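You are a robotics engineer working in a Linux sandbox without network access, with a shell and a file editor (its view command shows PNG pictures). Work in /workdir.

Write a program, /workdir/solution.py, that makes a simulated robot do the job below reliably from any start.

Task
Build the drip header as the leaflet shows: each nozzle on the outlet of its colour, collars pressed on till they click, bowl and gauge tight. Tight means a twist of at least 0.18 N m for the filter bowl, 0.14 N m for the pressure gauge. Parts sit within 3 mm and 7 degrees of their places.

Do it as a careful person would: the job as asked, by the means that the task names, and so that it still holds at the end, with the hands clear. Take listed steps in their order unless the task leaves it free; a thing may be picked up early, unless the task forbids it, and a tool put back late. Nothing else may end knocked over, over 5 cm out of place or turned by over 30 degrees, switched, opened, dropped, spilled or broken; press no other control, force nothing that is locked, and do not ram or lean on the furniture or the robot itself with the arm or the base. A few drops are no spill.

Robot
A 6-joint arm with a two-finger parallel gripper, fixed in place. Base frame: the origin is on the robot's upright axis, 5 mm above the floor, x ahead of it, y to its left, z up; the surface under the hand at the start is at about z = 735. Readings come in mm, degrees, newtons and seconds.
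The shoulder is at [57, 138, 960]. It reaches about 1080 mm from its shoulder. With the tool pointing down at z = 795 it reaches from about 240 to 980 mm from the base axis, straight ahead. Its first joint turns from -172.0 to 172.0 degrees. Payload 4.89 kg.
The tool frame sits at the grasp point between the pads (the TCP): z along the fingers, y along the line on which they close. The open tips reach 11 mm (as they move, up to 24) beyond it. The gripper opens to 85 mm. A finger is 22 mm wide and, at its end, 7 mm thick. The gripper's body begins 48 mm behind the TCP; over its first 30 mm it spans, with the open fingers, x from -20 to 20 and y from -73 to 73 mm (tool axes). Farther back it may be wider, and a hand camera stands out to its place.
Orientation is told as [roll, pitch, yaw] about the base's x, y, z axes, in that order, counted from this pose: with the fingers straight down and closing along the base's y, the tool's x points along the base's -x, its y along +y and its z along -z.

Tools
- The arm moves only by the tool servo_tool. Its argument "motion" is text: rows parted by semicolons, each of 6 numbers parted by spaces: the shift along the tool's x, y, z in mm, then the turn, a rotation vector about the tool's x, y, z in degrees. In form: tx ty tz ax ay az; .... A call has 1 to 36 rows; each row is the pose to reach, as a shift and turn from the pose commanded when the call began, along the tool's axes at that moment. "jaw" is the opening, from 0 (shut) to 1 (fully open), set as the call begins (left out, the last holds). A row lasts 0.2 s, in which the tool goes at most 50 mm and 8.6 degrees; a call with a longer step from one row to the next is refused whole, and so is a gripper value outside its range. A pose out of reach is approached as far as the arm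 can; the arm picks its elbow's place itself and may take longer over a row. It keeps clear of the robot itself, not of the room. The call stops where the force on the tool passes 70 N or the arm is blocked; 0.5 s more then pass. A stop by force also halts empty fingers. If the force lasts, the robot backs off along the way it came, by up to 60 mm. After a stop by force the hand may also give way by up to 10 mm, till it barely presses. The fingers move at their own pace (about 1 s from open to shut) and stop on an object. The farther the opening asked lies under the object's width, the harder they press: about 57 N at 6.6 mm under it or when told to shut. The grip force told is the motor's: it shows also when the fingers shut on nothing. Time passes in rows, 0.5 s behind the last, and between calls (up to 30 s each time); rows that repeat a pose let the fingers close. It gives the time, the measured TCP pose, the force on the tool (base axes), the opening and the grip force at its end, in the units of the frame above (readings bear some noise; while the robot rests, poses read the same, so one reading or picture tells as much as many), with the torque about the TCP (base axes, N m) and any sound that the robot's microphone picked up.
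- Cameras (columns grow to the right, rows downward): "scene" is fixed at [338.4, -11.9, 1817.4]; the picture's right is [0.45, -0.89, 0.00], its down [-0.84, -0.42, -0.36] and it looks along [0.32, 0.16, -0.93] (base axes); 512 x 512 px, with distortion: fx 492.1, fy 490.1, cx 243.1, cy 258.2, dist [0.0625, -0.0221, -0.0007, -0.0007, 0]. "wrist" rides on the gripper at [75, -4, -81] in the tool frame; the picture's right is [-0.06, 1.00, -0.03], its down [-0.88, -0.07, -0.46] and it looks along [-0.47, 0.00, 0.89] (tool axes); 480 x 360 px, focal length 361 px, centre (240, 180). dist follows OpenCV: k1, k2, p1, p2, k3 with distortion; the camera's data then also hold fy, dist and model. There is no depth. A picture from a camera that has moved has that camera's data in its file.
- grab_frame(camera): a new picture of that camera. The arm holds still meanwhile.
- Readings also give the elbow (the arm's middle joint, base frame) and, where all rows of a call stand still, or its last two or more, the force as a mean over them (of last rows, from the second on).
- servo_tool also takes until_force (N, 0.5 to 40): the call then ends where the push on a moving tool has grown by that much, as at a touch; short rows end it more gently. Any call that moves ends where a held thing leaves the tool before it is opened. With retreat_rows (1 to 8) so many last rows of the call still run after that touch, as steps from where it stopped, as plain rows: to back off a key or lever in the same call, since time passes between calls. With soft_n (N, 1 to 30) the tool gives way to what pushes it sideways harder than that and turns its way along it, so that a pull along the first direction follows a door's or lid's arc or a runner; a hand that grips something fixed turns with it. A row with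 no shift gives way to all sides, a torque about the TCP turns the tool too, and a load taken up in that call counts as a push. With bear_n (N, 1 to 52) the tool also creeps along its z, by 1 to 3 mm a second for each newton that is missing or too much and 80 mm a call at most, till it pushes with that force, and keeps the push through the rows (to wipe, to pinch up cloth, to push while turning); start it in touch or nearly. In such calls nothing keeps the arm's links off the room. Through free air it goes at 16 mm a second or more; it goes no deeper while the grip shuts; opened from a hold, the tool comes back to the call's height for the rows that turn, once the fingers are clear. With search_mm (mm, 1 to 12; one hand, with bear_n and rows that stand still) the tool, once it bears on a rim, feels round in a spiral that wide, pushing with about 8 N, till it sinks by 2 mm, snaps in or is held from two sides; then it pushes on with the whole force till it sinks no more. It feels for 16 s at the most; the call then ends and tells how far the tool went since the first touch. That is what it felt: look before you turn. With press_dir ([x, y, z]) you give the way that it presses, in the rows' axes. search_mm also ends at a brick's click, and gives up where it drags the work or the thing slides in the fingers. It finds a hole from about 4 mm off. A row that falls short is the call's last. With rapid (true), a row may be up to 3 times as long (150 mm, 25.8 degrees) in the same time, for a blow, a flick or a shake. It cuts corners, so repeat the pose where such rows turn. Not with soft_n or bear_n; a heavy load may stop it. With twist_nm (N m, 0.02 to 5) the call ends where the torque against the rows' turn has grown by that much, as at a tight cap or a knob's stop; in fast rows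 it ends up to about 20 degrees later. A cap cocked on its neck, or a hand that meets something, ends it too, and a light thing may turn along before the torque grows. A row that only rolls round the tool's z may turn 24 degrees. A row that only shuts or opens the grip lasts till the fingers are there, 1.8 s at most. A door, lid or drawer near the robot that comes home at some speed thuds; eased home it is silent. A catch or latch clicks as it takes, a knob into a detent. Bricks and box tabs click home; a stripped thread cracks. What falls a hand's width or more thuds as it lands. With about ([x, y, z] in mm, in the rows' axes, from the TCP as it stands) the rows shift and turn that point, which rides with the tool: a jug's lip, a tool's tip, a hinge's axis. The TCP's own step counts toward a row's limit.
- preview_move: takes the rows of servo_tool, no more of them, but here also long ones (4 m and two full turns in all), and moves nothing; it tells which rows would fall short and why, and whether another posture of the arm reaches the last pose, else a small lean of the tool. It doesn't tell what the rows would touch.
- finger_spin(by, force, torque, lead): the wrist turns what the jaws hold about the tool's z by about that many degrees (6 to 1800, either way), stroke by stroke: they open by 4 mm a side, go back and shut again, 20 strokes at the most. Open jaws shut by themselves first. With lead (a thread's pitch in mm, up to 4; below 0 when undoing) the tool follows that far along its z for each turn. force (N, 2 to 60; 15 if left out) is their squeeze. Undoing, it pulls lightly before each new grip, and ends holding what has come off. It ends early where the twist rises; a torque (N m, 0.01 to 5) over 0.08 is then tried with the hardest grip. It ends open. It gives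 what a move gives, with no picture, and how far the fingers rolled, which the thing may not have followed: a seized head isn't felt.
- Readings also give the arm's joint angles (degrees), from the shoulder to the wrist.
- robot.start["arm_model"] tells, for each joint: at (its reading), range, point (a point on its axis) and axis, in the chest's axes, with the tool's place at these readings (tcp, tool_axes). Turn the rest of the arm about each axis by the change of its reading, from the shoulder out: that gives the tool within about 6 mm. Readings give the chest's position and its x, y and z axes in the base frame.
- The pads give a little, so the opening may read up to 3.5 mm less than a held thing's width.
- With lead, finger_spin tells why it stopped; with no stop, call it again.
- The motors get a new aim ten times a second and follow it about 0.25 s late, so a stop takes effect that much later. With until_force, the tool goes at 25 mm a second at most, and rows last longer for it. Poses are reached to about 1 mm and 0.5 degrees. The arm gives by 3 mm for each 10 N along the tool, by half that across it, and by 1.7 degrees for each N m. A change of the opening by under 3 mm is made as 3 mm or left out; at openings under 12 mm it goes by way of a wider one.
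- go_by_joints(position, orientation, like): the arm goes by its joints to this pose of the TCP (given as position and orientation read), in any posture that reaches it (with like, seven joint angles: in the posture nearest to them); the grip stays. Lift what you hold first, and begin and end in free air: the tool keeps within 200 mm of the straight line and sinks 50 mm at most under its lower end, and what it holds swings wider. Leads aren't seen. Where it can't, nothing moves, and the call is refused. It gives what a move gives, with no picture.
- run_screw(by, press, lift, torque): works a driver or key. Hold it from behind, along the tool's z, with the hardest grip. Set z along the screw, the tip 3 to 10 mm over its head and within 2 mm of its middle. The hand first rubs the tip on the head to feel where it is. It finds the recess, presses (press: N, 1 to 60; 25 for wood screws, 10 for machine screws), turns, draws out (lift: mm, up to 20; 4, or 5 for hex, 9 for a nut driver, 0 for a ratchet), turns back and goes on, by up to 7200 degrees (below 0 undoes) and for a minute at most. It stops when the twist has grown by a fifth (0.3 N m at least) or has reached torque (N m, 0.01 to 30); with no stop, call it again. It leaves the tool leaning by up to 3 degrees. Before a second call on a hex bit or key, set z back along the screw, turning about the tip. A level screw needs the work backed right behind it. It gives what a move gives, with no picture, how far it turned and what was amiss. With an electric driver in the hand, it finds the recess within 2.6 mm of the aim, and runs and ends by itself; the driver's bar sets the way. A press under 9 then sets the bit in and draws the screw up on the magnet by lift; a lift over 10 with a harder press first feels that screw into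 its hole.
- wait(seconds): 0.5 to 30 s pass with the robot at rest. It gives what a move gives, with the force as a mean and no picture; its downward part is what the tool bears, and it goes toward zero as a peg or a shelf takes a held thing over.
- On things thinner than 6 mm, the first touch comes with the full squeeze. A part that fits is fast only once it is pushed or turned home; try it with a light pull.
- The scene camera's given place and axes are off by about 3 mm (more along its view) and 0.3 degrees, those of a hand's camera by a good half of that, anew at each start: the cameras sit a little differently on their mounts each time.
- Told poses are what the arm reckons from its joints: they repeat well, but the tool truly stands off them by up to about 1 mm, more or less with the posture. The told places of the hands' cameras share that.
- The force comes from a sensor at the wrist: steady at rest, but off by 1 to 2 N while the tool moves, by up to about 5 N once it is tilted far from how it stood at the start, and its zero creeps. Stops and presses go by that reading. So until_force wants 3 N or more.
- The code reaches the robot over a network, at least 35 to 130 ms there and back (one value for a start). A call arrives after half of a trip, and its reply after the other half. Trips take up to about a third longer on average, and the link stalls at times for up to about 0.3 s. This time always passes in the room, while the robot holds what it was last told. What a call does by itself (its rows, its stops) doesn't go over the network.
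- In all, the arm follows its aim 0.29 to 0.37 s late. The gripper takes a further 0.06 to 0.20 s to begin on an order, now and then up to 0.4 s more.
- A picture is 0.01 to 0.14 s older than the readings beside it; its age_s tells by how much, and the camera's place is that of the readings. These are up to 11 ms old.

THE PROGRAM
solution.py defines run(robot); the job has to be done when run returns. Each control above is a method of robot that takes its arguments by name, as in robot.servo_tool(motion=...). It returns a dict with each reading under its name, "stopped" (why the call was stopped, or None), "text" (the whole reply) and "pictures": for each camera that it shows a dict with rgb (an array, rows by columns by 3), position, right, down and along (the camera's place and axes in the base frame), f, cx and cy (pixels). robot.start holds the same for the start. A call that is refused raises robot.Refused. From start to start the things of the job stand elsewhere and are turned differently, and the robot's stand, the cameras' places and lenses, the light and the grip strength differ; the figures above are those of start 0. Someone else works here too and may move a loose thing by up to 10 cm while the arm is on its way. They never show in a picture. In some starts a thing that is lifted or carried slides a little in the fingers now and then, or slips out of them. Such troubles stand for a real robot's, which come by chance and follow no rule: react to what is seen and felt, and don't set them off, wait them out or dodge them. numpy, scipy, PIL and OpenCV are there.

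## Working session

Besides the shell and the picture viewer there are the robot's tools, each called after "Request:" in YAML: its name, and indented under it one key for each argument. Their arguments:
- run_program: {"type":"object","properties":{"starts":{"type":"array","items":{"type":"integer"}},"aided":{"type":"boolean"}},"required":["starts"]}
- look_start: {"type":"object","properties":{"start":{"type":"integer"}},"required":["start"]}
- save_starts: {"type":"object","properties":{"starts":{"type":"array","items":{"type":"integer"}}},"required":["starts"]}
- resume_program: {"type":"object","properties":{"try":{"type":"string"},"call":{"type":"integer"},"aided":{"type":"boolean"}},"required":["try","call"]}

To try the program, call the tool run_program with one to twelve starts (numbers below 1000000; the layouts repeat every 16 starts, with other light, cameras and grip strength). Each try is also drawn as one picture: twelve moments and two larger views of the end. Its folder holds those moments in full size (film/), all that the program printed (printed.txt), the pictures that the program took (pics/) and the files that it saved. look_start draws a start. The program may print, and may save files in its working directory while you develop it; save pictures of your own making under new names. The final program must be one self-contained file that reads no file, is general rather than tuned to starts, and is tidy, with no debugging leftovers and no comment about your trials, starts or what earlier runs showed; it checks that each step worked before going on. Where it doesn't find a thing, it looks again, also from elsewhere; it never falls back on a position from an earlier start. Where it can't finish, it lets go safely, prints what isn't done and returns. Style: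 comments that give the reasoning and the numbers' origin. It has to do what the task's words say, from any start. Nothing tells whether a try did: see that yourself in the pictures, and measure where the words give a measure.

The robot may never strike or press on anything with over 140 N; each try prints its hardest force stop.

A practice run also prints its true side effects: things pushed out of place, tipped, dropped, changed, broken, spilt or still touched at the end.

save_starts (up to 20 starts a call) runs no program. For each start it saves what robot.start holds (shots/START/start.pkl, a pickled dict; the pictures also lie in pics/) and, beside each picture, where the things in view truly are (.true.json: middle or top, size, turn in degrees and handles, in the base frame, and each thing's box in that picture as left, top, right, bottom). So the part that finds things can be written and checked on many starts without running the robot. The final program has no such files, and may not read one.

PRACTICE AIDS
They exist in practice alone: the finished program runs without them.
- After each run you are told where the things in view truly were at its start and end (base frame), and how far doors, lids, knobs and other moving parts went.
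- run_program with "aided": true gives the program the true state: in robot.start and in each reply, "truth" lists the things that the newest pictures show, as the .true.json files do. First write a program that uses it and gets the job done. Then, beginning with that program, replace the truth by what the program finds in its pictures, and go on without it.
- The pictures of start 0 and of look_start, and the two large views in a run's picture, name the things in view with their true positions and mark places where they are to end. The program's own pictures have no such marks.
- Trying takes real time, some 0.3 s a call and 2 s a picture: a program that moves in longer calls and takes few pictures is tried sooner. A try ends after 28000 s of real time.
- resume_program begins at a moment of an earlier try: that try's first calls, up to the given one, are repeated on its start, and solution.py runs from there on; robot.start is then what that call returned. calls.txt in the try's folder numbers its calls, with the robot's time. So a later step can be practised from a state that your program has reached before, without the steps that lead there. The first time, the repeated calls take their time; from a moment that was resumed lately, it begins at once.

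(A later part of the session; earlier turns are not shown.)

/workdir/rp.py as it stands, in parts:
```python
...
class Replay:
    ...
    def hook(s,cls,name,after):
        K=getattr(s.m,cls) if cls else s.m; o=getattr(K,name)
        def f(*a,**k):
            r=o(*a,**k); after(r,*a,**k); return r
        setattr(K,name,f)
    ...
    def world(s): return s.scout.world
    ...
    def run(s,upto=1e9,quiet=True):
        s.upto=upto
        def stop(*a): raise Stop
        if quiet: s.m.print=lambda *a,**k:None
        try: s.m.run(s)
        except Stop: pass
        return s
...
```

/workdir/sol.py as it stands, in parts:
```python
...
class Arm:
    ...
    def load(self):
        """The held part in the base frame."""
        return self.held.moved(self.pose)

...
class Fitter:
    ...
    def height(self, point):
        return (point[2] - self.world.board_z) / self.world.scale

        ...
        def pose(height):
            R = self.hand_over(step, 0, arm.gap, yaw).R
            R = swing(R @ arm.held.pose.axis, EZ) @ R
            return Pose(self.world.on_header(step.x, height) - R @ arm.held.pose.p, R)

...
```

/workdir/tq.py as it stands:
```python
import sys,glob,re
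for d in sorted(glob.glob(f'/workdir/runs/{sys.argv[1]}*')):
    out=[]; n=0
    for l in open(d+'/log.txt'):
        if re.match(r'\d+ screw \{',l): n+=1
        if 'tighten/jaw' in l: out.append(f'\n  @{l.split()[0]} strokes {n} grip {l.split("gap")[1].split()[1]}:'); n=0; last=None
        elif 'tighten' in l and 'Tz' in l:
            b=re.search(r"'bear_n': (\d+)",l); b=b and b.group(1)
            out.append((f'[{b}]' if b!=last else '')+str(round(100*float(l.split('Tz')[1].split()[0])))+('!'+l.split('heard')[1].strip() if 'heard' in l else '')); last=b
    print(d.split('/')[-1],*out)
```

```bash
cd /workdir && cat an.py; ls runs | tail -20; grep -n "lower" runs/016_start1/log.txt | head -30 | cut -c1-220
```

```text
from rp import *
import sys
def analyse(d,what):
    R=Replay(d); m=R.m; st={}
    def tr(n,b):
        c=[t for t in R.truth(n,b.kind.split()[0])if 'pipe' not in t['name']]
        if not c: return ''
        t=min(c,key=lambda t:np.linalg.norm(t['centre']-b.centre)); return f"err{(b.centre-t['centre']).round(1)} tilt {b.tilt:.0f}/{t['tilt']}"
    o=m.Handler.has_slid
    def hs(self,view):
        a=self.arm; before=a.held; e0=m.edge_agreement([a.load],[view])[0]; fits=[]
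        ofb=m.fit_body
        def fb(*x,**k): r=ofb(*x,**k); fits.append(r); return r
        m.fit_body=fb
        try: r=o(self,view)
        finally: m.fit_body=ofb
        best=max(fits,key=lambda f:m.edge_agreement([f],[view])[0]); bh=best.moved(a.pose.inverse())
        if 'h' in what or r: print(R.n,'SLID' if r else 'hand',before.kind,f'{e0:.2f}->{m.edge_agreement([best],[view])[0]:.2f}','d',(bh.centre-before.centre).round(1),round(m.angle(bh.pose.axis,before.pose.axis),1),tr(R.n,a.load))
        return r
    m.Handler.has_slid=hs
    def fo(r,self,step):
        vs=[R.views[k] for k in sorted(R.views)[-2:]]; ot=self.world.assembly
        if r is None: print(R.n,'header: no',step.kind); return
        if 'f' in what: print(R.n,'on',step.kind,f'e{m.edge_agreement([r],vs,ot)[0]:.2f} c{m.colour_agreement(r,vs,ot):.2f}',self.world.header.R.T.dot(r.centre-self.part_at(step,step.seat).centre).round(1),tr(R.n,r))
    R.hook('Fitter','find_on_header',fo)
    def co(r,self,guess):
        vs=[R.views[k] for k in sorted(R.views)[-2:]]
        if r is None: print(R.n,'confirm: no',guess.kind,guess.centre.round())
        elif 'c' in what: print(R.n,'seen',r.kind,f'e{m.edge_agreement([r],vs)[0]:.2f}','moved',round(m.apart(r.centre,guess.centre),1),tr(R.n,r))
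    R.hook('Scout','confirm',co)
    R.run(quiet=True)
if __name__=='__main__':
    for d in sorted(glob.glob(f'/workdir/runs/{sys.argv[1]}*')): print(d); analyse(d,sys.argv[2] if len(sys.argv)>2 else '')
010_start10
011_start10
012_start10
013_start10
014_start10
015_start0
015_start10
015_start5
016_start1
016_start11
016_start12
016_start13
016_start14
016_start2
016_start3
016_start4
016_start6
016_start7
016_start8
016_start9
61:61 put_on/lower/sink/feel {'until_force': 5.0} t 103.2 [443.7, 274.2, 875.5] F [0.4, 0.1, 0.4] Tz 0.01 gap 25.6 28.4 stopped in row 20: the force on the tool changed by as much as was ask
85:85 put_on/lower/sink/feel {'until_force': 5.0} t 157.8 [443.5, 274.3, 925.7] F [0.4, 0.2, 0.2] Tz 0.02 gap 38.7 26.7 
86:86 put_on/lower/sink/feel {'until_force': 5.0} t 162.9 [443.6, 274.3, 887.7] F [-0.7, -0.4, 0.1] Tz 0.02 gap 38.7 26.8 stopped in row 20: the force on the tool changed by as much as was ask
87:87 put_on/lower/stay {'bear_n': 8} t 165.0 [443.6, 274.3, 887.7] F [-1.7, -0.7, 8.0] Tz 0.03 gap 38.7 27.1 
88:88 put_on/lower/stay {'bear_n': 8, 'search_mm': 3} t 182.2 [441.0, 274.9, 887.3] F [3.4, -8.6, 9.5] Tz 0.01 gap 38.7 26.3 
89:89 put_on/lower/ease_off  t 183.6 [441.0, 276.1, 887.0] F [3.7, -6.5, 1.9] Tz -0.03 gap 38.7 25.9 
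90:90 put_on/lower/withdraw  t 186.4 [439.3, 277.2, 963.9] F [1.0, -1.6, -18.8] Tz 0.02 gap 38.4 22.3 
```

```bash
cd /workdir && cat src/g_plan.py
```

```text
# --------------------------------------------------------------------------
# Choosing grips and places to set a part down
#
# Parts are fitted from a top grip, with the fingers along their axis. The hand
# can't lie flat on the table, so a part that lies is taken with a slanted hand,
# stood up on a free spot with the hand slanted the other way, and taken anew.
# --------------------------------------------------------------------------

MOST_SLANT = 63.0  # of the tool from the plumb; beyond it the gripper's housing meets the table
LEAST_ROOM, AMPLE_ROOM = 0.8, 3.5  # round the fingers; poses are reached to about 1 mm
APPROACH = 45.0  # length of the slow, straight way to and from a grip

# Height of the fingertips on a part in its top grip: deep, yet clear of what the part goes on or into.
TOP_GRIP = {"cartridge": 35, "bowl": 52, "gauge": 13, "strainer": 15, "collar": 6, "nozzle": 15}

Grip = namedtuple("Grip", "tool width slant merit")  # tool: its pose in the part's frame
Grasp = namedtuple("Grasp", "body grip tool opening way")  # way: the direction in which the hand backs off


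@functools.lru_cache(maxsize=None)
def grips_of(shape, scale):
    """The ways to hold a part across one of its walls, with the tool at any slant to its axis."""
    grips, skin = [], Body(shape, Pose(), scale).points()
    top = TOP_GRIP[KIND_OF[shape].split()[-1]]
    for (radius, low, high), slant in itertools.product(shape.walls, np.arange(-172.5, 181, 7.5)):
        width = 2 * radius * scale
        tip, boxes = tip_reach(width), hand_boxes(width, padded=True)
        line = np.outer(np.arange(low * scale, high * scale), EZ)  # where the pads can touch, a point for each mm
        wider = skin[np.hypot(skin[:, 0], skin[:, 1]) > width / 2 + 0.8]
        R = turn(EY, -slant) @ FINGERS_DOWN
        if slant == 0:
            places = [(0, top + more) for more in (0, 3, 6)]
        else:
            places = itertools.product(np.sign(slant) * np.array([-2, 0, 2, 4.5, 8]), range(low - 8, high + 9, 4))
        for beyond, height in places:  # of the middle of the fingertips' edge: past the axis, and along it
            tool = Pose(np.array([beyond, 0, height * scale]) - tip * R[:, 2], R)
            x, _, z = tool.local(line).T
            inside = np.minimum(11 - np.abs(x), 18 - np.abs(z - tip + 18))  # the pads are 22 by 36 mm
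            contact = (inside > 0).sum()
            if contact < 9 or inside.max() < 3:
                continue
            if len(wider) and box_distances(boxes[:6], tool.local(wider)).min() < 1.5:
                continue
            if box_distances(boxes[6:], tool.local(skin[::3])).min() < 1:
                continue
            lever = abs(line[inside > 0, 2].mean() - shape.middle * scale)
            merit = min(contact, 16) / 8 + min(inside.max(), 6) / 2 - lever / 25 if slant else (top - height) / 6
            grips.append(Grip(tool, width, slant, merit))
    return grips


class Planner:
    """Plans the handling of one part among all the others."""

    def __init__(self, world, kinematics, without=()):
        self.world, self.kinematics = world, kinematics
        self.obstacles = Obstacles(world, kinematics, without)
        self._spots = None

    def _room_for(self, grasp):
        """Least clearance with the fingers shut, and open along the way in."""
        tool, opened = grasp.tool, hand_boxes(grasp.opening, padded=True)
        room = self.obstacles.clearance(tool, hand_boxes(grasp.grip.width, padded=True), AMPLE_ROOM)
        skin = grasp.body.points()[::2]
        for back in (0, 8, 20, APPROACH):
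            if room >= LEAST_ROOM:
                pose = tool.shifted(back * grasp.way)
                room = min(self.obstacles.clearance(pose, opened, room), box_distances(opened[:6], pose.local(skin)).min())
        return room

    def _options(self, body, slants):
        """(merit, grasp) for all grips at the allowed slants, turned about the part's axis; best first."""
        options = []
        outward = unit((body.centre - self.kinematics.foot) * [1, 1, 0])
        grips = [grip for grip in grips_of(body.shape, body.scale) if slants(abs(grip.slant))]
        for end, roll in itertools.product([body, body.reversed()][:1 + body.shape.reversible], range(0, 360, 10)):
            end = end.placed(Pose(end.pose.p, frame_about(end.pose.axis, EZ) @ turn(EZ, roll)))
            closing = end.pose.R[:, 1]
            if abs(closing[2]) > 0.45:
                continue
            way = unit(EZ - closing[2] * closing)
            for grip in grips:
                pointing = end.pose.R @ grip.tool.axis
                if -pointing[2] > math.cos(math.radians(MOST_SLANT)):
                    tool = end.pose * grip.tool
                    # Best are level jaws, an upright hand, little to turn, and the camera on the robot's side.
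                    merit = grip.merit - 3 * abs(closing[2]) - pointing[2] - (grip.slant / 60) ** 2 * (abs(grip.slant) < 65) \
                        - 0.1 * tool.R[:, 0] @ outward
                    options.append((merit, Grasp(end, grip, tool, None, way)))
        return sorted(options, key=lambda option: -option[0])

    def grasp(self, body, slants, usable=lambda grip: True):
        """The best grasp, weighing a millimetre of room like one unit of merit; None if there is none."""
        best, found = -math.inf, None
        for merit, grasp in self._options(body, slants):
            if merit + AMPLE_ROOM <= best:
                break
            if self.kinematics.solve(grasp.tool) is None:
                continue
            widths = {grasp.grip.width + 12, grasp.grip.width + 6, 2 * round(body.shape.radius * body.scale) + 8}
            for opening in sorted(widths, reverse=True):
                room = self._room_for(grasp._replace(opening=opening))
                if room >= LEAST_ROOM and merit + room > best and usable(grasp.grip):
                    best, found = merit + room, grasp._replace(opening=opening)
                if room >= AMPLE_ROOM or room < -4:
                    break
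        return found

    def free_spots(self):
        """Level spots in easy reach, those with the most room round them first."""
        if self._spots is None:
            world, obstacles = self.world, self.obstacles
            spots = world.frame(lattice((-480, 480), (-180, 120), (0, 0), step=30))
            spots[:, 2] = world.floor(spots)
            tall = obstacles.centres[:, 2] > world.board_z + 1
            apart = np.linalg.norm((spots[:, None] - obstacles.centres[tall])[..., :2], axis=2) - obstacles.radii[tall]
            reach = np.linalg.norm((spots - self.kinematics.foot)[:, :2], axis=1)
            merit = np.minimum(apart.min(1), 110) - 0.2 * np.abs(reach - 600)
            fit = (np.abs(world.over_board(spots)) > 45) & (apart.min(1) > 45) & (np.abs(reach - 600) < 250)
            self._spots = []
            for spot in spots[fit][np.argsort(-merit[fit])]:
                if len(self._spots) < 8 and all(np.linalg.norm(spot - other) > 80 for other in self._spots):
                    self._spots.append(spot)
        return self._spots

    def placings(self, held, tilt):
        """Tool poses that set the held part (a body in the tool's frame) down at this tilt; roomy ones first."""
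        axis = turn(EY, tilt)[:, 2]
        level = min((frame_about(axis, side * EY) @ frame_about(held.pose.axis, EY).T for side in (1, -1)),
                    key=lambda R: R[2, 2])  # jaws level, fingers downward
        part = held.moved(Pose(R=level))
        tool = Pose(-np.array([*part.centre[:2], part.rims()[:, 2].min()]), level)
        boxes = hand_boxes(2 * held.shape.radius * held.scale + 12, padded=True)
        shut = hand_boxes(2 * held.shape.walls[0][0] * held.scale)
        if angle(tool.axis, -EZ) > MOST_SLANT + 5 or tool(box_corners(np.vstack([boxes, shut])))[..., 2].min() < LEAST_ROOM:
            return
        for wanted in (15, 2):
            for spot in self.free_spots():
                poses = [Pose(spot, turn(EZ, azimuth)) * tool for azimuth in range(0, 360, 15)]
                poses = [(self.kinematics.solve(pose, margin=7), pose) for pose in poses]
                # A wrist near the middle of its range is the least likely to get in its own way.
                for _, pose in sorted((item for item in poses if item[0]),
                                      key=lambda item: abs(item[0][0][4] - 90) + 0.3 * abs(item[0][0][5])):
                    if self.obstacles.clearance(pose, boxes, 1) > 0.5 and all(
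                            self.obstacles.clearance(pose.shifted(up * EZ), boxes, wanted) >= wanted for up in (15, 80)):
                        yield pose

    def can_place(self, body, tilt):
        """A test on grips: whether the part can be set down at this tilt from them."""
        known = {}

        def test(grip):
            if id(grip) not in known:
                known[id(grip)] = next(self.placings(body.placed(grip.tool.inverse()), tilt), None) is not None
            return known[id(grip)]

        return test

    def next_move(self, body, last_resort=True):
        """(grasp, tilt to set the part down at), with None for the tilt if it is a top grip; None if there is no way."""
        grasp = self.grasp(body, lambda slant: slant == 0)
        if grasp:
            return grasp, None
        grasp = self.grasp(body, lambda slant: 0 < slant < MOST_SLANT, self.can_place(body, 0))
        if grasp:
            return grasp, 0
        if last_resort:  # upside down, hemmed in or pointing the wrong way: lay it where it is easy to get at
            lying = float(np.median([tilt for tilt in body.shape.rests if 80 < tilt < 110]))
            grasp = self.grasp(body, lambda slant: slant > 25, self.can_place(body, lying))
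            if grasp:
                return grasp, lying
        return None
```

```bash
cd /workdir && cat > lw.py <<'EOF'
from rp import *
import sys,resource
def analyse(d):
    R=Replay(d); m=R.m; st={'step':None}
    ol=m.Fitter.lower
    def lower(self,step):
        st['step']=step; st['h']=[]
        try: return ol(self,step)
        finally:
            print(' ',R.n,step.kind,'rest',step.rest,' '.join(st['h']),flush=True); st['step']=None
    m.Fitter.lower=lower
    def rows(r,self,rows,**k):
        if st['step'] and self.held and k: st['h'].append(f"{'S' if 'search_mm' in k else 'b' if 'bear_n' in k else 't'}{R.fitter.height(self.load.pose.p):.1f}")
    R.hook('Arm','rows',rows)
    R.run(quiet=True)
    print(' scale',round(R.world.scale,3),'maxrss MB',resource.getrusage(resource.RUSAGE_SELF).ru_maxrss//1024)
for d in sys.argv[1:]: print(d); analyse('runs/'+d)
EOF
(for k in 016_start1 016_start2 016_start3 016_start4 016_start7 016_start8 015_start0; do python lw.py $k; done > /tmp/a.txt 2>&1 &
for k in 016_start9 016_start11 016_start12 016_start13 016_start14 015_start5; do python lw.py $k; done > /tmp/b.txt 2>&1; wait); cat /tmp/a.txt /tmp/b.txt | cut -c1-120 | awk '{printf "%s |", $0} /maxrss/ {print ""}'
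```

```text
Still running in the background as job /tmp/bash_jobs.1000/2e2734315949 (pid 8818).
```

```bash
cat /tmp/bash_jobs.1000/2e2734315949/stdout | sed 's/ rest [0-9.]*//g; s/  */ /g'
```

```text
016_start1 | 61 cartridge t60.2 | 90 bowl t95.1 t56.4 b56.4 S56.0 | scale 0.981 maxrss MB 547 |
016_start2 | 61 cartridge t62.2 t60.4 | 112 bowl t98.0 t60.9 t56.4 b56.3 S56.2 | 147 bowl t96.9 t60.0 t57.4 b57.3 S57.3 | 183 bowl t97.1 t58.7 t56.4 b56.4 S56.2 | 217 bowl t98.3 t60.5 t56.3 b56.3 S56.2 | 251 bowl t98.4 t60.4 t56.4 b56.3 S56.2 | 287 bowl t97.5 t60.7 t57.7 b57.7 S57.7 | 324 bowl t97.3 t59.0 t56.2 b56.1 S56.1 | 359 bowl t97.3 t58.3 t57.8 b57.8 S57.7 | scale 1.051 maxrss MB 607 |
016_start3 | 76 cartridge t60.7 t60.8 | 121 bowl t94.5 t55.0 | 235 gauge t60.0 b58.6 | 363 strainer t53.0 | 393 strainer t52.3 | 426 strainer t63.9 b63.6 S50.7 | 459 strainer t52.9 | 490 red nozzle t66.7 | 517 yellow nozzle t67.2 | 579 blue nozzle t66.4 | 642 green nozzle t66.9 | 686 collar t87.7 t76.0 b64.4 | 721 collar t87.8 t63.0 | 755 collar t87.4 t63.3 | 790 collar t87.4 t62.8 | scale 0.961 maxrss MB 589 |
016_start4 | 80 cartridge t60.5 t60.2 | 133 bowl t97.3 t58.5 t56.2 b56.2 S56.2 | 163 bowl t97.5 t58.4 t54.6 | 285 gauge t56.5 | 409 strainer t52.9 | 460 strainer t63.4 b50.7 | 498 strainer t64.2 b51.6 | 536 strainer t64.1 b51.2 | 586 red nozzle t66.7 | 612 yellow nozzle t66.3 | 638 blue nozzle t66.4 | 684 green nozzle t65.8 | 711 collar t90.1 t75.8 b59.0 | 765 collar t89.8 t63.0 | 818 collar t90.2 t75.7 b59.4 | 856 collar t91.2 t63.2 | scale 1.034 maxrss MB 630 |
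016_start7 | 101 cartridge t60.1 | 191 bowl t93.7 t55.7 b55.7 S55.7 | 217 bowl t91.7 t55.2 | 332 gauge t58.7 | 464 strainer t52.7 | 497 strainer t64.8 b50.9 | 577 strainer t52.3 | 653 strainer t64.2 b50.8 | 684 red nozzle t66.6 | 710 yellow nozzle t66.7 | 735 blue nozzle t66.6 | 763 green nozzle t66.7 | 789 collar t86.1 t62.8 | 845 collar t84.2 t65.3 | 881 collar t86.1 t63.1 | 918 collar t86.4 t62.4 | scale 0.922 maxrss MB 838 |
016_start8 | 61 cartridge t60.0 t60.0 | 106 bowl t93.5 t54.5 | 232 gauge t56.9 | 359 strainer t51.9 | 390 strainer t52.1 | 455 strainer t52.4 | 504 strainer t53.1 | 536 red nozzle t66.1 | 563 yellow nozzle t68.0 | 694 blue nozzle t65.7 | 720 green nozzle t65.7 | 749 collar t87.5 t62.9 | 786 collar t87.3 t76.0 b62.1 | 820 collar t87.3 t73.8 b64.5 | 872 collar t87.0 t63.4 | scale 0.972 maxrss MB 543 |
015_start0 | 62 cartridge t60.8 t60.7 | 108 bowl t98.6 t60.3 t52.1 | 188 gauge t57.9 | 303 strainer t53.2 | 331 strainer t52.5 | 359 strainer t52.5 | 406 strainer t64.3 b60.6 t53.2 | 524 red nozzle t66.1 | 548 yellow nozzle t66.7 | 572 blue nozzle t66.3 | 600 green nozzle t66.2 | 626 collar t91.0 t75.6 b61.8 | 656 collar t90.6 t65.0 | 721 collar t91.5 t62.6 | 805 collar t90.8 t63.4 | scale 1.062 maxrss MB 588 |
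016_start9 | 61 cartridge t60.9 | 113 bowl t94.2 t57.6 b57.5 S57.5 | 147 bowl t94.5 t58.3 b58.3 S58.4 | 180 bowl t94.2 t57.3 b57.3 S57.3 | 215 bowl t93.8 t58.6 b58.6 S58.5 | 252 bowl t93.8 t57.8 b57.8 S57.4 | 283 bowl t93.1 t57.9 b57.9 S57.7 | 318 bowl t94.6 t58.7 b58.7 S58.2 | 351 bowl t94.8 t58.0 b57.9 S57.6 | scale 0.959 maxrss MB 582 |
016_start11 | 64 cartridge t62.3 t60.2 | 112 bowl t98.1 t60.7 t56.8 b56.8 S56.3 | 265 bowl t98.4 t59.8 t56.9 b56.9 S56.5 | 294 bowl t98.2 t60.5 t56.7 b56.7 S56.5 | scale 1.075 maxrss MB 616 |
016_start12 | 61 cartridge t59.6 t59.5 | 112 bowl t95.5 t55.8 b55.7 S55.8 | 144 bowl t95.4 t56.2 b56.2 S56.2 | 174 bowl t94.5 t55.9 b55.9 S55.7 | 224 bowl t95.1 t56.1 b56.1 S55.9 | 255 bowl t95.6 t56.1 b56.0 S56.0 | 286 bowl t96.1 t57.0 t55.8 b55.7 S55.9 | 318 bowl t94.8 t55.9 b55.9 S56.0 | scale 1.002 maxrss MB 601 |
016_start13 | 60 cartridge t60.0 t60.0 | 117 bowl t95.5 t56.8 b56.8 S55.9 | 146 bowl t94.0 t55.1 | 250 gauge t57.2 | 369 strainer t52.2 | 399 strainer t51.4 | 432 strainer t64.0 b54.8 | 465 strainer t63.3 b50.2 | 498 red nozzle t66.5 | 524 yellow nozzle t66.6 | 586 blue nozzle t65.9 | 613 green nozzle t66.0 | 638 collar t88.4 t63.2 | 736 collar t87.7 t62.9 | 774 collar t87.3 t76.6 b70.5 t63.2 | 829 collar t87.5 t75.2 b67.3 t63.0 | scale 0.98 maxrss MB 597 |
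016_start14 | 61 cartridge t62.6 t60.5 | 113 bowl t98.3 t60.6 t57.0 b57.0 S57.0 | 144 bowl t97.8 t60.9 t57.4 b57.4 S57.4 | 175 bowl t97.6 t60.4 t57.5 b57.4 S57.4 | 207 bowl t97.5 t60.6 t57.0 b57.0 S57.0 | 238 bowl t97.5 t60.9 t57.5 b57.5 S57.5 | 272 bowl t97.3 t61.2 t57.4 b57.4 S57.5 | 305 bowl t97.9 t60.5 t57.5 b57.5 S57.5 | 338 bowl t98.2 t60.9 t57.0 b57.0 S57.1 | scale 1.066 maxrss MB 608 |
015_start5 | 60 cartridge t60.9 t60.3 | 124 bowl t97.0 t59.0 t52.4 | 205 gauge t56.5 | 291 strainer t52.0 | 318 strainer t52.3 | 346 strainer t51.8 | 373 strainer t52.4 | 400 red nozzle t66.6 | 422 yellow nozzle t66.2 | 444 blue nozzle t66.8 | 466 green nozzle t66.6 | 494 collar t91.6 t76.9 b76.5 S59.9 | 545 collar t91.3 t75.8 b60.2 | 579 collar t90.2 t62.4 | 612 collar t90.1 t63.7 | scale 1.045 maxrss MB 617 |
```

```bash
cd /workdir && python - <<'EOF'
import pickle,glob,collections,re
c=collections.Counter()
for f in sorted(glob.glob('runs/01[56]*/rec.pkl')):
    for n,(name,k,d) in enumerate(pickle.load(open(f,'rb'))):
        s=d.get('stopped')
        if s:
            c[re.sub(r'[\d.]+','#',s)]+=1
            if 'left' in s or 'held' in s: print(f[5:17],n,s[:50],d['finger_gap'],d['gripper_force'],[l for l in d['text'].split('\n') if 'heard' in l])
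        for l in d.get('text','').split('\n'):
            if 'heard' in l: c[re.sub(r'[\d.]+','#',l)]+=1
for k,v in c.most_common(): print(v,k)
EOF
grep -h "##" runs/016_start{3,4,7,8,13}/log.txt; grep -n "^SHAPES\|^    \"\|^FILTER\|^STUD\|^SPIG\|^OUTLET\|^GAUGE" src/b_shapes.py | head -40
```

```text
015_start0/r 457 stopped in row 5: the held thing left the tool; th 15.4 0.0 ['heard: thud']
015_start0/r 665 stopped in row 3: the held thing left the tool; th 23.7 0.1 []
015_start0/r 682 stopped in row 3: the held thing left the tool; th 23.7 0.1 []
015_start0/r 730 stopped in row 3: the held thing left the tool; th 23.7 0.1 []
015_start0/r 747 stopped in row 4: the held thing left the tool; th 23.0 0.1 []
015_start5/r 494 stopped in row 5: it sank and bears again, or is h 34.7 25.4 []
016_start11/ 111 stopped in row 5: it sank and bears again, or is h 42.9 17.5 []
016_start11/ 112 stopped in row 6: the held thing left the tool; th 40.0 0.1 []
016_start11/ 134 stopped in row 6: the held thing left the tool; th 43.2 1.7 []
016_start11/ 170 stopped in row 6: the held thing left the tool; th 40.0 0.1 []
016_start11/ 198 stopped in row 4: the held thing left the tool; th 37.5 0.0 []
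016_start11/ 264 stopped in row 5: it sank and bears again, or is h 43.2 18.1 []
016_start11/ 293 stopped in row 5: it sank and bears again, or is h 42.4 18.0 []
016_start12/ 111 stopped in row 5: it sank and bears again, or is h 39.6 18.8 []
016_start12/ 143 stopped in row 5: it sank and bears again, or is h 39.6 18.4 []
016_start12/ 173 stopped in row 5: it sank and bears again, or is h 40.0 19.2 []
016_start12/ 223 stopped in row 5: it sank and bears again, or is h 39.6 18.1 []
016_start12/ 254 stopped in row 5: it sank and bears again, or is h 39.6 18.5 []
016_start12/ 285 stopped in row 5: it sank and bears again, or is h 39.6 18.8 []
016_start12/ 317 stopped in row 5: it sank and bears again, or is h 40.0 19.1 []
016_start13/ 669 stopped in row 12: the held thing left the tool; t 29.0 0.1 ['heard: thud']
016_start13/ 744 stopped in row 2: the held thing left the tool; th 22.8 0.3 []
016_start14/ 112 stopped in row 5: it sank and bears again, or is h 42.0 20.3 []
016_start14/ 143 stopped in row 5: it sank and bears again, or is h 42.9 27.6 []
016_start14/ 174 stopped in row 5: it sank and bears again, or is h 42.5 13.8 []
016_start14/ 206 stopped in row 5: it sank and bears again, or is h 42.9 25.3 []
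016_start14/ 237 stopped in row 5: it sank and bears again, or is h 42.0 20.0 []
016_start14/ 271 stopped in row 5: it sank and bears again, or is h 42.9 27.5 []
016_start14/ 304 stopped in row 5: it sank and bears again, or is h 42.0 20.0 []
016_start14/ 337 stopped in row 5: it sank and bears again, or is h 42.9 27.1 []
016_start3/r 426 stopped in row 5: it sank and bears again, or is h 16.0 35.2 []
016_start7/r 892 stopped in row 2: the held thing left the tool; th 20.7 0.1 []
016_start8/r 584 stopped in row 9: the held thing left the tool; th 13.6 0.2 ['heard: thud']
016_start8/r 760 stopped in row 2: the held thing left the tool; th 20.4 0.0 []
256 stopped in row #: the force on the tool changed by as much as was asked; the commanded pose now lies on the row's line, as far along as the tool got
32 heard: snap
20 stopped in row #: it sank and bears again, or is held from two sides; the commanded pose is now the measured one
16 stopped in row #: the torque grew by the amount asked; the commanded pose is now the measured one
14 stopped in row #: the held thing left the tool; the commanded pose is now the measured one
3 heard: thud
## The header is built.
## real 2327 cpu 82
## filter bowl: the bowl stopped 3 mm short of its place
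## red nozzle: the red nozzle is not where it was seen
## The header is built.
## real 2456 cpu 88
## filter cartridge: the cartridge is not where it was seen
## filter bowl: the bowl stopped 2 mm short of its place
## strainer in the blue outlet: the strainer sits askew in the fingers
## strainer in the green outlet: the strainer sits askew in the fingers
## The header is built.
## real 2766 cpu 116
## pressure gauge: the gauge is not where it was seen
## blue nozzle: the arm was stopped on its way: stopped in row 9: the held thing left the tool; the commanded pose is now the measured one
## The header is built.
## real 2462 cpu 102
## filter bowl: the bowl stopped 3 mm short of its place
## collar on the yellow outlet: the arm was stopped on its way: stopped in row 12: the held thing left the tool; the commanded pose is now the measured one
## The header is built.
## real 2535 cpu 94
12:    """A body of revolution about z.
19:    """
115:    """A shape somewhere: its underside's centre is at pose.p."""
184:SHAPES = {
185:    "cartridge": Shape([(6.4, 0.8, 1, ""), (7.4, 0, 0, "orange"), (13, 0.5, 1, "orange"), (13, 59.5, 1, "orange"),
188:    "bowl": Shape([(0, 75, 0, ""), (18, 75, 0, ""), (18, 18, 0, ""), (22.5, 18, 0, "black"), (22.5, 0, 1, "black"),
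192:    "gauge": Shape([(0, 9, 0, ""), (5, 9, 0, ""), (5, 0, 0, "brass"), (10.5, 0, 1, "brass"), (10.5, 12, 0, ""),
195:    "strainer": Shape([(0, 0, 0, "white"), (8.3, 1.3, 1, "white"), (8.2, 4.9, 1, ""), (8.2, 25.1, 1, "white"),
198:    "collar": Shape([(9.4, 21, 0, ""), (13.2, 21, 0, ""), (13.2, 0, 1, "grey"), (16.6, 0.4, 1, "grey"),
208:FILTER_X, GAUGE_X = -147.0, -74.7
209:OUTLET_X = dict(zip(COLOURS, (-11.5, 45.8, 103.1, 160.4)))
211:OUTLET_TOP, FILTER_TOP, SPIGOT_TOP, BOSS_TOP, STUD_TOP = 65.5, 59.0, 84.5, 51.4, 60.5
214:    "filter head": (Pose((FILTER_X, 0, 0)), Shape([
217:    "gauge boss": (Pose((GAUGE_X, 0, 0)), Shape([
220:    "pipe": (Pose((0, 0, 27.2), turn(EY, 90)), Shape([
244:    """How far the fingertips lie beyond the TCP: they swing on 57.5 mm links, 11 mm open and 24 mm shut."""
249:    """The hand as boxes (low corner, high corner) in the tool frame; the first four are the fingers' ends.
252:    """
```

```bash
cd /workdir && sed -n 150,271p src/b_shapes.py
```

```text
        return self.pose(np.vstack([self.shape.skin, self.shape.rings]) * self.scale)

    def rims(self):
        return self.pose(self.shape.rings * self.scale)

    def overlaps(self, other):
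        """Whether the two would take up the same room by more than the fits' error."""
        if np.linalg.norm(self.centre - other.centre) > self.span + other.span:
            return False
        return any(a.shape.depth(a.pose.local([*b.points(), b.centre]) / a.scale).max() > 3
                   for a, b in ((self, other), (other, self)))

    def hides(self, points, eye):
        return self.shape.hides(self.pose.local(points) / self.scale, self.pose.local(eye) / self.scale)

    def outline(self, eye):
        to_eye = eye - self.centre
        R = frame_about(self.pose.axis, to_eye)
        edge, tangent, skin, material = self.shape.outline(angle(to_eye, self.pose.axis),
                                                           np.linalg.norm(to_eye) / self.scale)
        return edge @ R.T * self.scale + self.pose.p, tangent @ R.T, skin @ R.T * self.scale + self.pose.p, material


def nozzle_shape(colour):
    return Shape([(0, 12, 0, ""), (8.8, 12, 0, ""), (8.8, 0, 1, colour), (12.4, 0, 1, colour), (12.5, 10.3, 1, colour),
                  (9, 11, 0, colour), (8.9, 30.2, 1, colour), (7, 32, 0, colour), (4, 32, 0, colour),
                  (4, 35, 0, colour), (5, 35, 0, colour), (4.3, 41, 0, colour), (5, 41, 0, colour),
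                  (3.3, 47.8, 1, ""), (0, 48, 0, "")],
                 walls=[(8.9, 11, 30), (12.5, 0, 10)], rests=(0, 100))


RIM_TILT = 20  # of a collar that stands half on the board
COLOURS = ("red", "yellow", "blue", "green")  # the outlets' order from the inlet, as on the leaflet

SHAPES = {
    "cartridge": Shape([(6.4, 0.8, 1, ""), (7.4, 0, 0, "orange"), (13, 0.5, 1, "orange"), (13, 59.5, 1, "orange"),
                        (7.4, 60, 0, ""), (6.4, 59.2, 1, ""), (6.4, 0.8, 0, "")],
                       walls=[(13, 1, 59)], rests=(0, 90), reversible=True),
    "bowl": Shape([(0, 75, 0, ""), (18, 75, 0, ""), (18, 18, 0, ""), (22.5, 18, 0, "black"), (22.5, 0, 1, "black"),
                   (27.1, 0, 1, "black"), (27.2, 17.8, 1, "black"), (20.1, 18, 0, "grey"),
                   (20.2, 77.7, 1, "black"), (18.3, 80, 0, "black"), (0, 80, 0, "")],
                  walls=[(20.1, 19, 78), (27.2, 0, 18)], rests=(0, 90, 97, 104, 180)),
    "gauge": Shape([(0, 9, 0, ""), (5, 9, 0, ""), (5, 0, 0, "brass"), (10.5, 0, 1, "brass"), (10.5, 12, 0, ""),
                    (21, 12.3, 1, ""), (21, 27.5, 0, ""), (19.3, 29.2, 1, "white"), (0, 29.2, 0, "")],
                   walls=[(20.8, 12, 28)], rests=(0, 52, 90, 180)),
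    "strainer": Shape([(0, 0, 0, "white"), (8.3, 1.3, 1, "white"), (8.2, 4.9, 1, ""), (8.2, 25.1, 1, "white"),
                       (8.3, 28.7, 1, "white"), (0, 30, 0, "")],
                      walls=[(8.25, 1, 29)], rests=(0, 90), reversible=True),
    "collar": Shape([(9.4, 21, 0, ""), (13.2, 21, 0, ""), (13.2, 0, 1, "grey"), (16.6, 0.4, 1, "grey"),
                     (16.5, 24.8, 1, "grey"), (9.4, 25, 1, "black"), (9.4, 21, 0, "")],
                    walls=[(16.8, 1, 24)], rests=(0, RIM_TILT, 90, 180)),
    **{colour + " nozzle": nozzle_shape(colour) for colour in COLOURS},
}
KIT = {kind: 4 if kind in ("strainer", "collar") else 1 for kind in SHAPES}
KIND_OF = {shape: kind for kind, shape in SHAPES.items()}

# The header, in its own frame: x from the inlet to the outlets, y away from the coloured dots,
# z = 0 on the board.
FILTER_X, GAUGE_X = -147.0, -74.7
OUTLET_X = dict(zip(COLOURS, (-11.5, 45.8, 103.1, 160.4)))
PLATE_TOP, DOT_Y = 10.2, -27.0
OUTLET_TOP, FILTER_TOP, SPIGOT_TOP, BOSS_TOP, STUD_TOP = 65.5, 59.0, 84.5, 51.4, 60.5

HEADER_PIECES = {
    "filter head": (Pose((FILTER_X, 0, 0)), Shape([
        (0, 40, 0, ""), (22, 40, 0, "black"), (22, FILTER_TOP, 1, "black"), (5.7, FILTER_TOP, 0, "black"),
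        (5.7, SPIGOT_TOP - 1, 1, ""), (0, SPIGOT_TOP, 0, "")])),
    "gauge boss": (Pose((GAUGE_X, 0, 0)), Shape([
        (0, 40, 0, ""), (9.8, 40, 0, "black"), (9.8, BOSS_TOP, 1, "black"), (4.7, BOSS_TOP, 0, "brass"),
        (4.7, STUD_TOP - 0.5, 0, "brass"), (0, STUD_TOP, 0, "")])),
    "pipe": (Pose((0, 0, 27.2), turn(EY, 90)), Shape([
        (0, -184, 0, ""), (12.8, -184, 0, "black"), (12.8, 196, 0, ""), (0, 196, 0, "")])),
    **{colour + " outlet": (Pose((x, 0, 0)), Shape([
        (0, 41.9, 0, ""), (12.8, 41.9, 1, colour), (12.6, 56.7, 1, "black"),
        (12.4, OUTLET_TOP, 1, "black"), (8.8, OUTLET_TOP, 1, ""), (8.8, 44, 0, ""), (0, 44, 0, "")]))
       for colour, x in OUTLET_X.items()},
    **{colour + " dot": (Pose((x, DOT_Y, 0)), Shape([(8.9, PLATE_TOP, 1, colour), (0, PLATE_TOP, 0, "")]))
       for colour, x in OUTLET_X.items()},
}


def header_bodies(pose, scale):
    return {name: Body(shape, pose * Pose(offset.p * scale, offset.R), scale)
            for name, (offset, shape) in HEADER_PIECES.items()}


# --------------------------------------------------------------------------
# The hand's shape
# --------------------------------------------------------------------------

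FULL_GAP = 85.0


def tip_reach(gap):
    """How far the fingertips lie beyond the TCP: they swing on 57.5 mm links, 11 mm open and 24 mm shut."""
    return math.sqrt(57.5 ** 2 - (min(gap, FULL_GAP) / 2 - 5.7) ** 2) - 33.0


def hand_boxes(gap, padded=False):
    """The hand as boxes (low corner, high corner) in the tool frame; the first four are the fingers' ends.

    Fingers may pass close to things; padding keeps the bulkier and less well known rest farther off.
    """
    y, tip = gap / 2, tip_reach(gap)
    fingers = [((-11, y, tip - 18), (11, y + 7.5, tip)),
               ((-11, y, tip - 36), (11, y + 12, tip - 18)),
               ((-14, y + 2, tip - 45), (14, y + 24, tip - 36)),
               ((-20, y - 8, -62), (20, y + 34, tip - 43))]
    boxes = [box for (x0, y0, z0), (x1, y1, z1) in fingers
             for box in (((x0, y0, z0), (x1, y1, z1)), ((x0, -y1, z0), (x1, -y0, z1)))]
    boxes += [((-20, -30, -62), (20, 30, -48)),     # palm
              ((-20, -73, -95), (20, 73, -58)),     # knuckles
              ((-42, -42, -200), (42, 42, -80)),    # motor housing and sensor
              ((-62, -22, -140), (-30, 22, -92)),   # connector box
              ((30, -20, -118), (100, 20, -68))]    # camera and its bracket
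    padding = np.array([0] * 4 + [2] * 4 + [5] * 5) * padded
    return np.array(boxes, float) + padding[:, None, None] * [[-1], [1]]


def box_corners(boxes):
    pick = np.array(list(itertools.product((0, 1), repeat=3)))
    return boxes[:, pick, np.arange(3)]
```

```bash
cd /workdir && for x in "7 892" "8 760" "13 744"; do set -- $x; awk -v n=$2 '$1>=n-5 && $1<=n+4' runs/016_start$1/log.txt | cut -c1-200; echo; done; awk '$1>=582 && $1<=590' runs/016_start8/log.txt | cut -c1-200
```

```text
887 fasten/press/stay {'bear_n': 35} t 1884.5 [607.6, 182.3, 842.8] F [-7.9, -0.9, 34.1] Tz 0.01 gap 21.1 4.7 
888 fasten/press/stay {'bear_n': 45} t 1886.7 [607.7, 182.2, 842.6] F [-9.3, -0.5, 46.4] Tz 0.0 gap 21.5 7.1 
889 fasten/press/stay {'bear_n': 52} t 1888.9 [607.3, 182.7, 841.7] F [-12.1, -0.6, 51.9] Tz -0.01 gap 21.5 8.2  heard: snap
890 fasten/press/let_go/ease_off  t 1890.3 [607.3, 182.4, 841.9] F [-4.1, -0.3, 15.5] Tz -0.01 gap 20.7 1.2 
891 fasten/press/let_go/ease_off  t 1891.7 [607.3, 182.4, 842.0] F [-1.5, 0.3, 5.7] Tz 0.0 gap 20.4 0.1 
892 fasten/press/let_go/ease_off  t 1893.0 [607.2, 182.5, 842.0] F [-0.1, 0.6, 1.0] Tz 0.0 gap 20.7 0.1 stopped in row 2: the held thing left the tool; the commanded pose is 
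893 fasten/press/let_go/jaw/stay {'jaw': 0.35} t 1894.4 [607.2, 182.4, 842.0] F [-0.1, 0.5, 0.5] Tz 0.0 gap 29.6 0.1 
894 fasten/free_hand/let_go/jaw/stay {'jaw': 0.46} t 1895.8 [607.2, 182.4, 842.0] F [-0.2, 0.2, 0.8] Tz 0.01 gap 39.6 0.5 
895 fasten/free_hand/withdraw  t 1898.0 [607.1, 182.4, 887.4] F [-0.6, 0.1, 0.4] Tz 0.0 gap 39.6 0.2 
896 check/find_on_header/view_header/two_looks/look  t 1902.9 [549.4, 189.9, 924.3] F [0.0, -0.2, 0.3] Tz -0.01 gap 39.6 0.2 

755 fasten/press/stay {'bear_n': 35} t 1528.7 [438.4, 371.1, 857.5] F [-2.2, -1.2, 34.7] Tz -0.01 gap 21.2 2.8 
756 fasten/press/stay {'bear_n': 45} t 1530.8 [438.7, 371.3, 857.4] F [-4.1, -2.0, 46.0] Tz -0.01 gap 21.2 4.4 
757 fasten/press/stay {'bear_n': 52} t 1533.0 [439.0, 371.5, 857.4] F [-4.8, -2.2, 50.9] Tz -0.03 gap 21.2 4.5 
758 fasten/press/let_go/ease_off  t 1534.3 [438.3, 370.9, 857.6] F [0.5, -0.2, 14.8] Tz -0.02 gap 20.8 0.2 
759 fasten/press/let_go/ease_off  t 1535.6 [437.7, 370.8, 857.8] F [1.7, 0.5, 7.6] Tz -0.01 gap 20.4 0.1 
760 fasten/press/let_go/ease_off  t 1536.8 [437.9, 370.9, 858.0] F [1.3, 0.6, 0.9] Tz -0.01 gap 20.4 0.0 stopped in row 2: the held thing left the tool; the commanded pose is 
761 fasten/press/let_go/jaw/stay {'jaw': 0.36} t 1538.2 [437.8, 370.9, 858.0] F [1.2, 0.3, 0.6] Tz -0.01 gap 30.4 0.1 
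762 fasten/free_hand/let_go/jaw/stay {'jaw': 0.48} t 1539.7 [437.9, 370.9, 858.0] F [1.4, 0.3, 0.5] Tz -0.01 gap 40.4 0.0 
763 fasten/free_hand/withdraw  t 1541.8 [437.7, 370.3, 902.9] F [1.6, 0.9, 0.3] Tz -0.03 gap 40.4 0.4 
764 check/find_on_header/view_header/two_looks/look  t 1546.6 [392.0, 370.2, 949.3] F [1.2, 1.5, -0.4] Tz -0.07 gap 40.4 0.0 

739 fasten/press/jaw/stay {'jaw': 0.26} t 1520.7 [629.9, 347.7, 864.3] F [0.1, 0.4, 1.0] Tz -0.03 gap 22.8 0.1 
740 fasten/press/sink/feel {'until_force': 5.0} t 1523.3 [629.8, 347.7, 852.9] F [0.5, 0.6, 2.2] Tz -0.01 gap 22.8 0.0 stopped in row 9: the force on the tool changed by as much as was aske
741 fasten/press/stay {'bear_n': 20} t 1525.4 [630.3, 347.9, 852.6] F [-3.6, -0.8, 18.7] Tz -0.02 gap 23.1 1.2 
742 fasten/press/stay {'bear_n': 35} t 1527.5 [630.1, 348.1, 851.7] F [-7.5, -2.2, 35.8] Tz -0.06 gap 21.4 8.6  heard: snap
743 fasten/press/let_go/ease_off  t 1528.8 [630.2, 348.2, 851.8] F [-1.1, 0.9, 14.0] Tz -0.05 gap 20.5 4.5 
744 fasten/press/let_go/ease_off  t 1530.5 [630.3, 348.2, 851.7] F [0.6, 0.5, 1.7] Tz -0.02 gap 22.8 0.3 stopped in row 2: the held thing left the tool; the commanded pose is 
745 fasten/press/let_go/jaw/stay {'jaw': 0.36} t 1531.8 [630.3, 348.2, 851.7] F [0.5, 0.4, 1.4] Tz -0.02 gap 30.7 0.0 
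746 fasten/free_hand/let_go/jaw/stay {'jaw': 0.48} t 1533.3 [630.3, 348.2, 851.7] F [0.7, 1.0, 1.3] Tz -0.02 gap 40.9 0.1 
747 fasten/free_hand/withdraw  t 1535.4 [630.4, 348.2, 897.2] F [0.6, 0.0, 1.3] Tz -0.03 gap 40.9 0.1 
748 check/find_on_header/view_header/two_looks/look  t 1540.2 [579.4, 340.5, 943.9] F [0.6, 0.8, 1.8] Tz -0.02 gap 40.9 0.0 

582 PIC put_on/fetch/pick/view
583 put_on/fetch/pick/withdraw  t 1195.2 [891.6, 89.9, 818.9] F [0.4, 0.7, -0.6] Tz -0.01 gap 17.2 24.2 
584 put_on/fetch/set_down/travel  t 1199.6 [764.9, 163.7, 959.3] F [0.7, 0.7, 0.8] Tz 0.0 gap 13.6 0.2 stopped in row 9: the held thing left the tool; the commanded pose is  heard: thud
585 free_hand/stay  t 1202.5 [765.0, 163.6, 959.3] F [0.9, 0.4, 0.9] Tz -0.01 gap 13.6 0.0 
586 free_hand/confirm/inspect/two_looks/look  t 1204.2 [745.0, 176.4, 891.6] F [0.2, 1.5, 0.8] Tz -0.02 gap 13.6 0.1 
587 free_hand/confirm/inspect/two_looks/look/jaw/stay {'jaw': 1.0} t 1206.3 [745.1, 176.4, 891.6] F [0.3, 1.5, 1.1] Tz -0.02 gap 85.2 0.0 
588 PIC free_hand/confirm/inspect/two_looks/look/view
589 free_hand/confirm/inspect/two_looks/look  t 1210.0 [749.1, 149.6, 891.6] F [0.4, 1.5, -0.1] Tz -0.01 gap 85.2 0.0 
590 PIC free_hand/confirm/inspect/two_looks/look/view
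```

```bash
cd /workdir && awk '$1>=232 && $1<=275' runs/016_start3/log.txt | cut -c1-170; python tq.py 016
```

```text
232 PIC put_on/line_up/view
233 put_on/line_up/settle  t 433.5 [439.8, 467.4, 865.7] F [0.8, -0.3, -1.5] Tz 0.01 gap 39.6 41.8 
234 put_on/lower/sink/feel {'until_force': 5.0} t 436.1 [439.7, 467.4, 851.5] F [0.0, -0.2, -1.5] Tz 0.0 gap 39.6 41.4 stopped in row 9: the force on the tool changed by 
235 put_on/lower/stay {'bear_n': 8} t 438.1 [439.8, 467.7, 850.2] F [-1.1, -0.8, 6.1] Tz -0.01 gap 39.6 40.8 
236 fasten/screw {'bear_n': 8, 'twist_nm': 0.08} t 444.7 [439.7, 467.4, 849.8] F [-2.3, -2.1, 8.4] Tz 0.0 gap 39.6 41.5 
237 fasten/screw/take_anew/let_go/ease_off  t 446.0 [439.7, 467.4, 849.8] F [-0.6, -0.7, 2.1] Tz 0.0 gap 39.6 41.0 
238 fasten/screw/take_anew/let_go/ease_off  t 447.3 [439.7, 467.4, 849.8] F [0.0, -0.2, -3.6] Tz 0.0 gap 39.6 41.1 
239 fasten/screw/take_anew/let_go/jaw/stay {'jaw': 0.56} t 448.6 [439.8, 467.5, 850.3] F [0.1, -0.5, -0.8] Tz -0.01 gap 48.9 0.2 
240 fasten/screw/take_anew  t 452.3 [439.7, 468.3, 844.7] F [0.0, -0.3, -0.7] Tz -0.01 gap 48.9 0.6 
241 fasten/screw/take_anew/shut_on/jaw/stay {'jaw': 0.43} t 454.7 [439.9, 467.8, 845.0] F [0.2, -0.5, -1.0] Tz -0.01 gap 40.5 38.9 
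242 fasten/screw {'bear_n': 8, 'twist_nm': 0.08} t 459.6 [439.8, 467.7, 844.4] F [-1.0, -4.0, 6.8] Tz 0.02 gap 40.5 38.3 
243 fasten/screw/take_anew/let_go/ease_off  t 460.9 [439.8, 467.7, 844.4] F [0.1, -3.1, 1.8] Tz 0.0 gap 40.5 38.8 
244 fasten/screw/take_anew/let_go/ease_off  t 462.2 [439.8, 467.8, 844.4] F [0.4, -3.0, -0.4] Tz 0.0 gap 40.5 38.5 
245 fasten/screw/take_anew/let_go/jaw/stay {'jaw': 0.56} t 463.7 [439.4, 468.7, 844.5] F [-0.1, -0.1, -0.6] Tz 0.0 gap 48.0 0.0 
246 fasten/screw/take_anew  t 467.4 [439.4, 468.3, 844.6] F [0.0, -0.6, -1.6] Tz 0.0 gap 48.0 0.1 
247 fasten/screw/take_anew/shut_on/jaw/stay {'jaw': 0.43} t 469.1 [439.5, 468.2, 844.8] F [0.2, -0.4, -0.9] Tz 0.0 gap 40.0 41.2 
248 fasten/screw {'bear_n': 8, 'twist_nm': 0.08} t 474.0 [439.6, 468.4, 844.3] F [-1.3, -1.9, 8.2] Tz 0.0 gap 40.0 40.7 
249 fasten/screw/take_anew/let_go/ease_off  t 475.4 [439.6, 468.4, 844.3] F [-0.2, -0.7, 1.6] Tz 0.0 gap 40.0 40.9 
250 fasten/screw/take_anew/let_go/ease_off  t 476.7 [439.6, 468.4, 844.3] F [0.4, -0.2, -0.8] Tz 0.0 gap 40.0 40.6 
251 fasten/screw/take_anew/let_go/jaw/stay {'jaw': 0.56} t 478.0 [439.6, 468.4, 844.3] F [0.4, -0.3, -1.2] Tz -0.02 gap 48.4 0.1 
252 fasten/screw/take_anew  t 481.7 [439.8, 467.9, 844.5] F [-0.2, 0.1, -0.8] Tz 0.02 gap 48.4 0.2 
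253 fasten/screw/take_anew/shut_on/jaw/stay {'jaw': 0.43} t 483.0 [439.7, 468.2, 844.7] F [-0.3, -0.2, -0.6] Tz 0.0 gap 40.5 46.3 
254 fasten/screw {'bear_n': 8, 'twist_nm': 0.08} t 487.9 [439.8, 468.4, 844.3] F [-1.5, -2.2, 8.1] Tz 0.0 gap 40.5 45.5 
255 fasten/screw/take_anew/let_go/ease_off  t 489.2 [439.9, 468.4, 844.3] F [-0.1, -0.8, 1.5] Tz 0.01 gap 40.5 46.4 
256 fasten/screw/take_anew/let_go/ease_off  t 490.6 [439.9, 468.4, 844.3] F [0.4, -0.5, -1.0] Tz 0.0 gap 40.5 46.4 
257 fasten/screw/take_anew/let_go/jaw/stay {'jaw': 0.56} t 492.1 [439.7, 468.4, 844.1] F [0.4, -0.2, -1.1] Tz -0.01 gap 48.9 0.0 
258 fasten/screw/take_anew  t 495.8 [439.7, 467.8, 845.1] F [0.1, -0.1, -0.9] Tz 0.0 gap 48.9 0.0 
259 fasten/screw/take_anew/shut_on/jaw/stay {'jaw': 0.43} t 498.1 [439.7, 468.1, 845.3] F [0.0, -0.2, -1.1] Tz 0.01 gap 40.0 39.6 
260 fasten/screw {'bear_n': 8, 'twist_nm': 0.08} t 503.0 [439.9, 468.4, 844.9] F [1.0, -0.7, 7.7] Tz 0.02 gap 40.0 40.0 
261 fasten/screw/take_anew/let_go/ease_off  t 504.4 [439.9, 468.4, 844.9] F [-0.1, -0.5, 1.8] Tz 0.01 gap 40.0 39.0 
262 fasten/screw/take_anew/let_go/ease_off  t 505.7 [439.9, 468.4, 844.9] F [0.4, 0.1, -0.9] Tz 0.01 gap 40.0 38.9 
263 fasten/screw/take_anew/let_go/jaw/stay {'jaw': 0.56} t 507.0 [439.8, 468.4, 844.9] F [0.1, 0.1, -0.8] Tz 0.0 gap 48.0 1.0 
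264 fasten/screw/take_anew  t 510.7 [439.5, 468.1, 844.3] F [-0.2, -0.2, -1.0] Tz -0.02 gap 48.0 0.4 
265 fasten/screw/take_anew/shut_on/jaw/stay {'jaw': 0.43} t 512.9 [439.4, 468.1, 844.4] F [-0.1, -0.3, -1.1] Tz -0.02 gap 40.0 39.3 
266 fasten/screw {'bear_n': 8, 'twist_nm': 0.08} t 518.1 [439.8, 468.6, 844.0] F [0.5, 2.3, 9.7] Tz 0.01 gap 40.0 39.7 
267 fasten/screw/take_anew/let_go/ease_off  t 519.4 [439.6, 468.3, 844.0] F [1.0, 2.6, 0.4] Tz 0.01 gap 40.0 38.9 
268 fasten/screw/take_anew/let_go/jaw/stay {'jaw': 0.56} t 521.0 [439.7, 468.5, 842.9] F [0.1, -0.2, -1.4] Tz -0.01 gap 48.0 0.0 
269 fasten/screw/take_anew  t 524.6 [439.1, 467.8, 844.5] F [0.5, 0.4, -0.9] Tz -0.02 gap 48.0 0.1 
270 fasten/screw/take_anew/shut_on/jaw/stay {'jaw': 0.43} t 526.4 [439.1, 467.6, 844.6] F [0.6, 0.2, -0.3] Tz -0.01 gap 40.5 48.9 
271 fasten/screw {'bear_n': 8, 'twist_nm': 0.08} t 532.5 [439.6, 468.4, 844.2] F [-0.1, 2.6, 7.9] Tz 0.0 gap 40.5 48.7 
272 fasten/screw/take_anew/let_go/ease_off  t 533.9 [439.6, 468.3, 844.2] F [0.8, 2.8, 3.3] Tz 0.0 gap 40.5 49.1 
273 fasten/screw/take_anew/let_go/ease_off  t 535.1 [439.3, 467.9, 844.2] F [0.4, 2.2, -0.6] Tz 0.0 gap 40.5 48.6 
274 fasten/screw/take_anew/let_go/jaw/stay {'jaw': 0.56} t 536.6 [439.4, 468.0, 844.2] F [-0.4, 0.1, -0.7] Tz -0.01 gap 48.0 0.3 
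275 fasten/screw/take_anew  t 540.4 [439.3, 468.1, 844.1] F [0.1, -0.9, -0.9] Tz -0.01 gap 48.0 0.1 
016_start1
016_start11
016_start12
016_start13 
  @194 strokes 0 grip 46.1: [16]1 [None]10 10 10 11 11 11 11 11 12 12 12 12 13 13 13 13 13 13 14 13 13 13 14 13 13 13 32 30 
  @315 strokes 0 grip 46.4: [16]0 [None]9 10 10 10 10 10 11 11 11 11 11 13 12 12 12 12 12 13 12 12 11 12 12 33 28
016_start14
016_start2
016_start3 
  @168 strokes 0 grip 92.9: [16]-5 [None]11 11 11 10 11 11 11 12 12 12 12 13 13 7 12 14 14 14 14 15 14 15 15 14 15 15 15 15 15 16 16 16 16 13 15 41 38 
  @310 strokes 0 grip 93.3: [16]0 [None]9 10 10 10 10 10 10 10 11 10 10 10 10 10 10 10 10 11 12 12 25 26
016_start4 
  @205 strokes 0 grip 53.7: [16]3 [None]13 14 14 15 15 14 14 14 15 14 15 15 15 16 16 16 16 17 16 17 16 17 16 16 17 16 17 17 17 26 63 59 
  @342 strokes 0 grip 54.1: [16]1 [None]10 10 10 11 11 12 11 11 11 11 12 12 12 13 13 14 16 15 16 16 15 17 16 17 15 15 16 17 17 16 15 16 16 16 20 57 55
016_start6
016_start7 
  @264 strokes 0 grip 85.9: [16]9 [None]10 11 12 11 11 13 13 13 14 16 15 16 16 17 17 18 19 20 19 21 21 22 21 20 21 21 21 22 23 24 23 24 25 27 25 25 26 26 
  @408 strokes 0 grip 85.2: [16]1 [None]9 10 10 10 9 11 11 12 13 12 13 14 14 14 14 13 13 12 13 13 13 13 13 14 12 13 28 28
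016_start8 
  @145 strokes 0 grip 81.7: [16]0 [None]9 9 9 10 10 10 10 10 10 11 11 11 12 12 12 12 15 14 15 14 15 15 15 15 16 16 17 17 17 18 17 17 18 17 16 17 17 17 18 18 55 54 
  @296 strokes 0 grip 82.4: [16]-2 [None]9 9 9 10 10 10 11 11 11 12 12 12 13 13 13 13 14 14 14 14 13 14 14 15 15 13 13 16 15 13 15 15 12 14 42 44
016_start9
```

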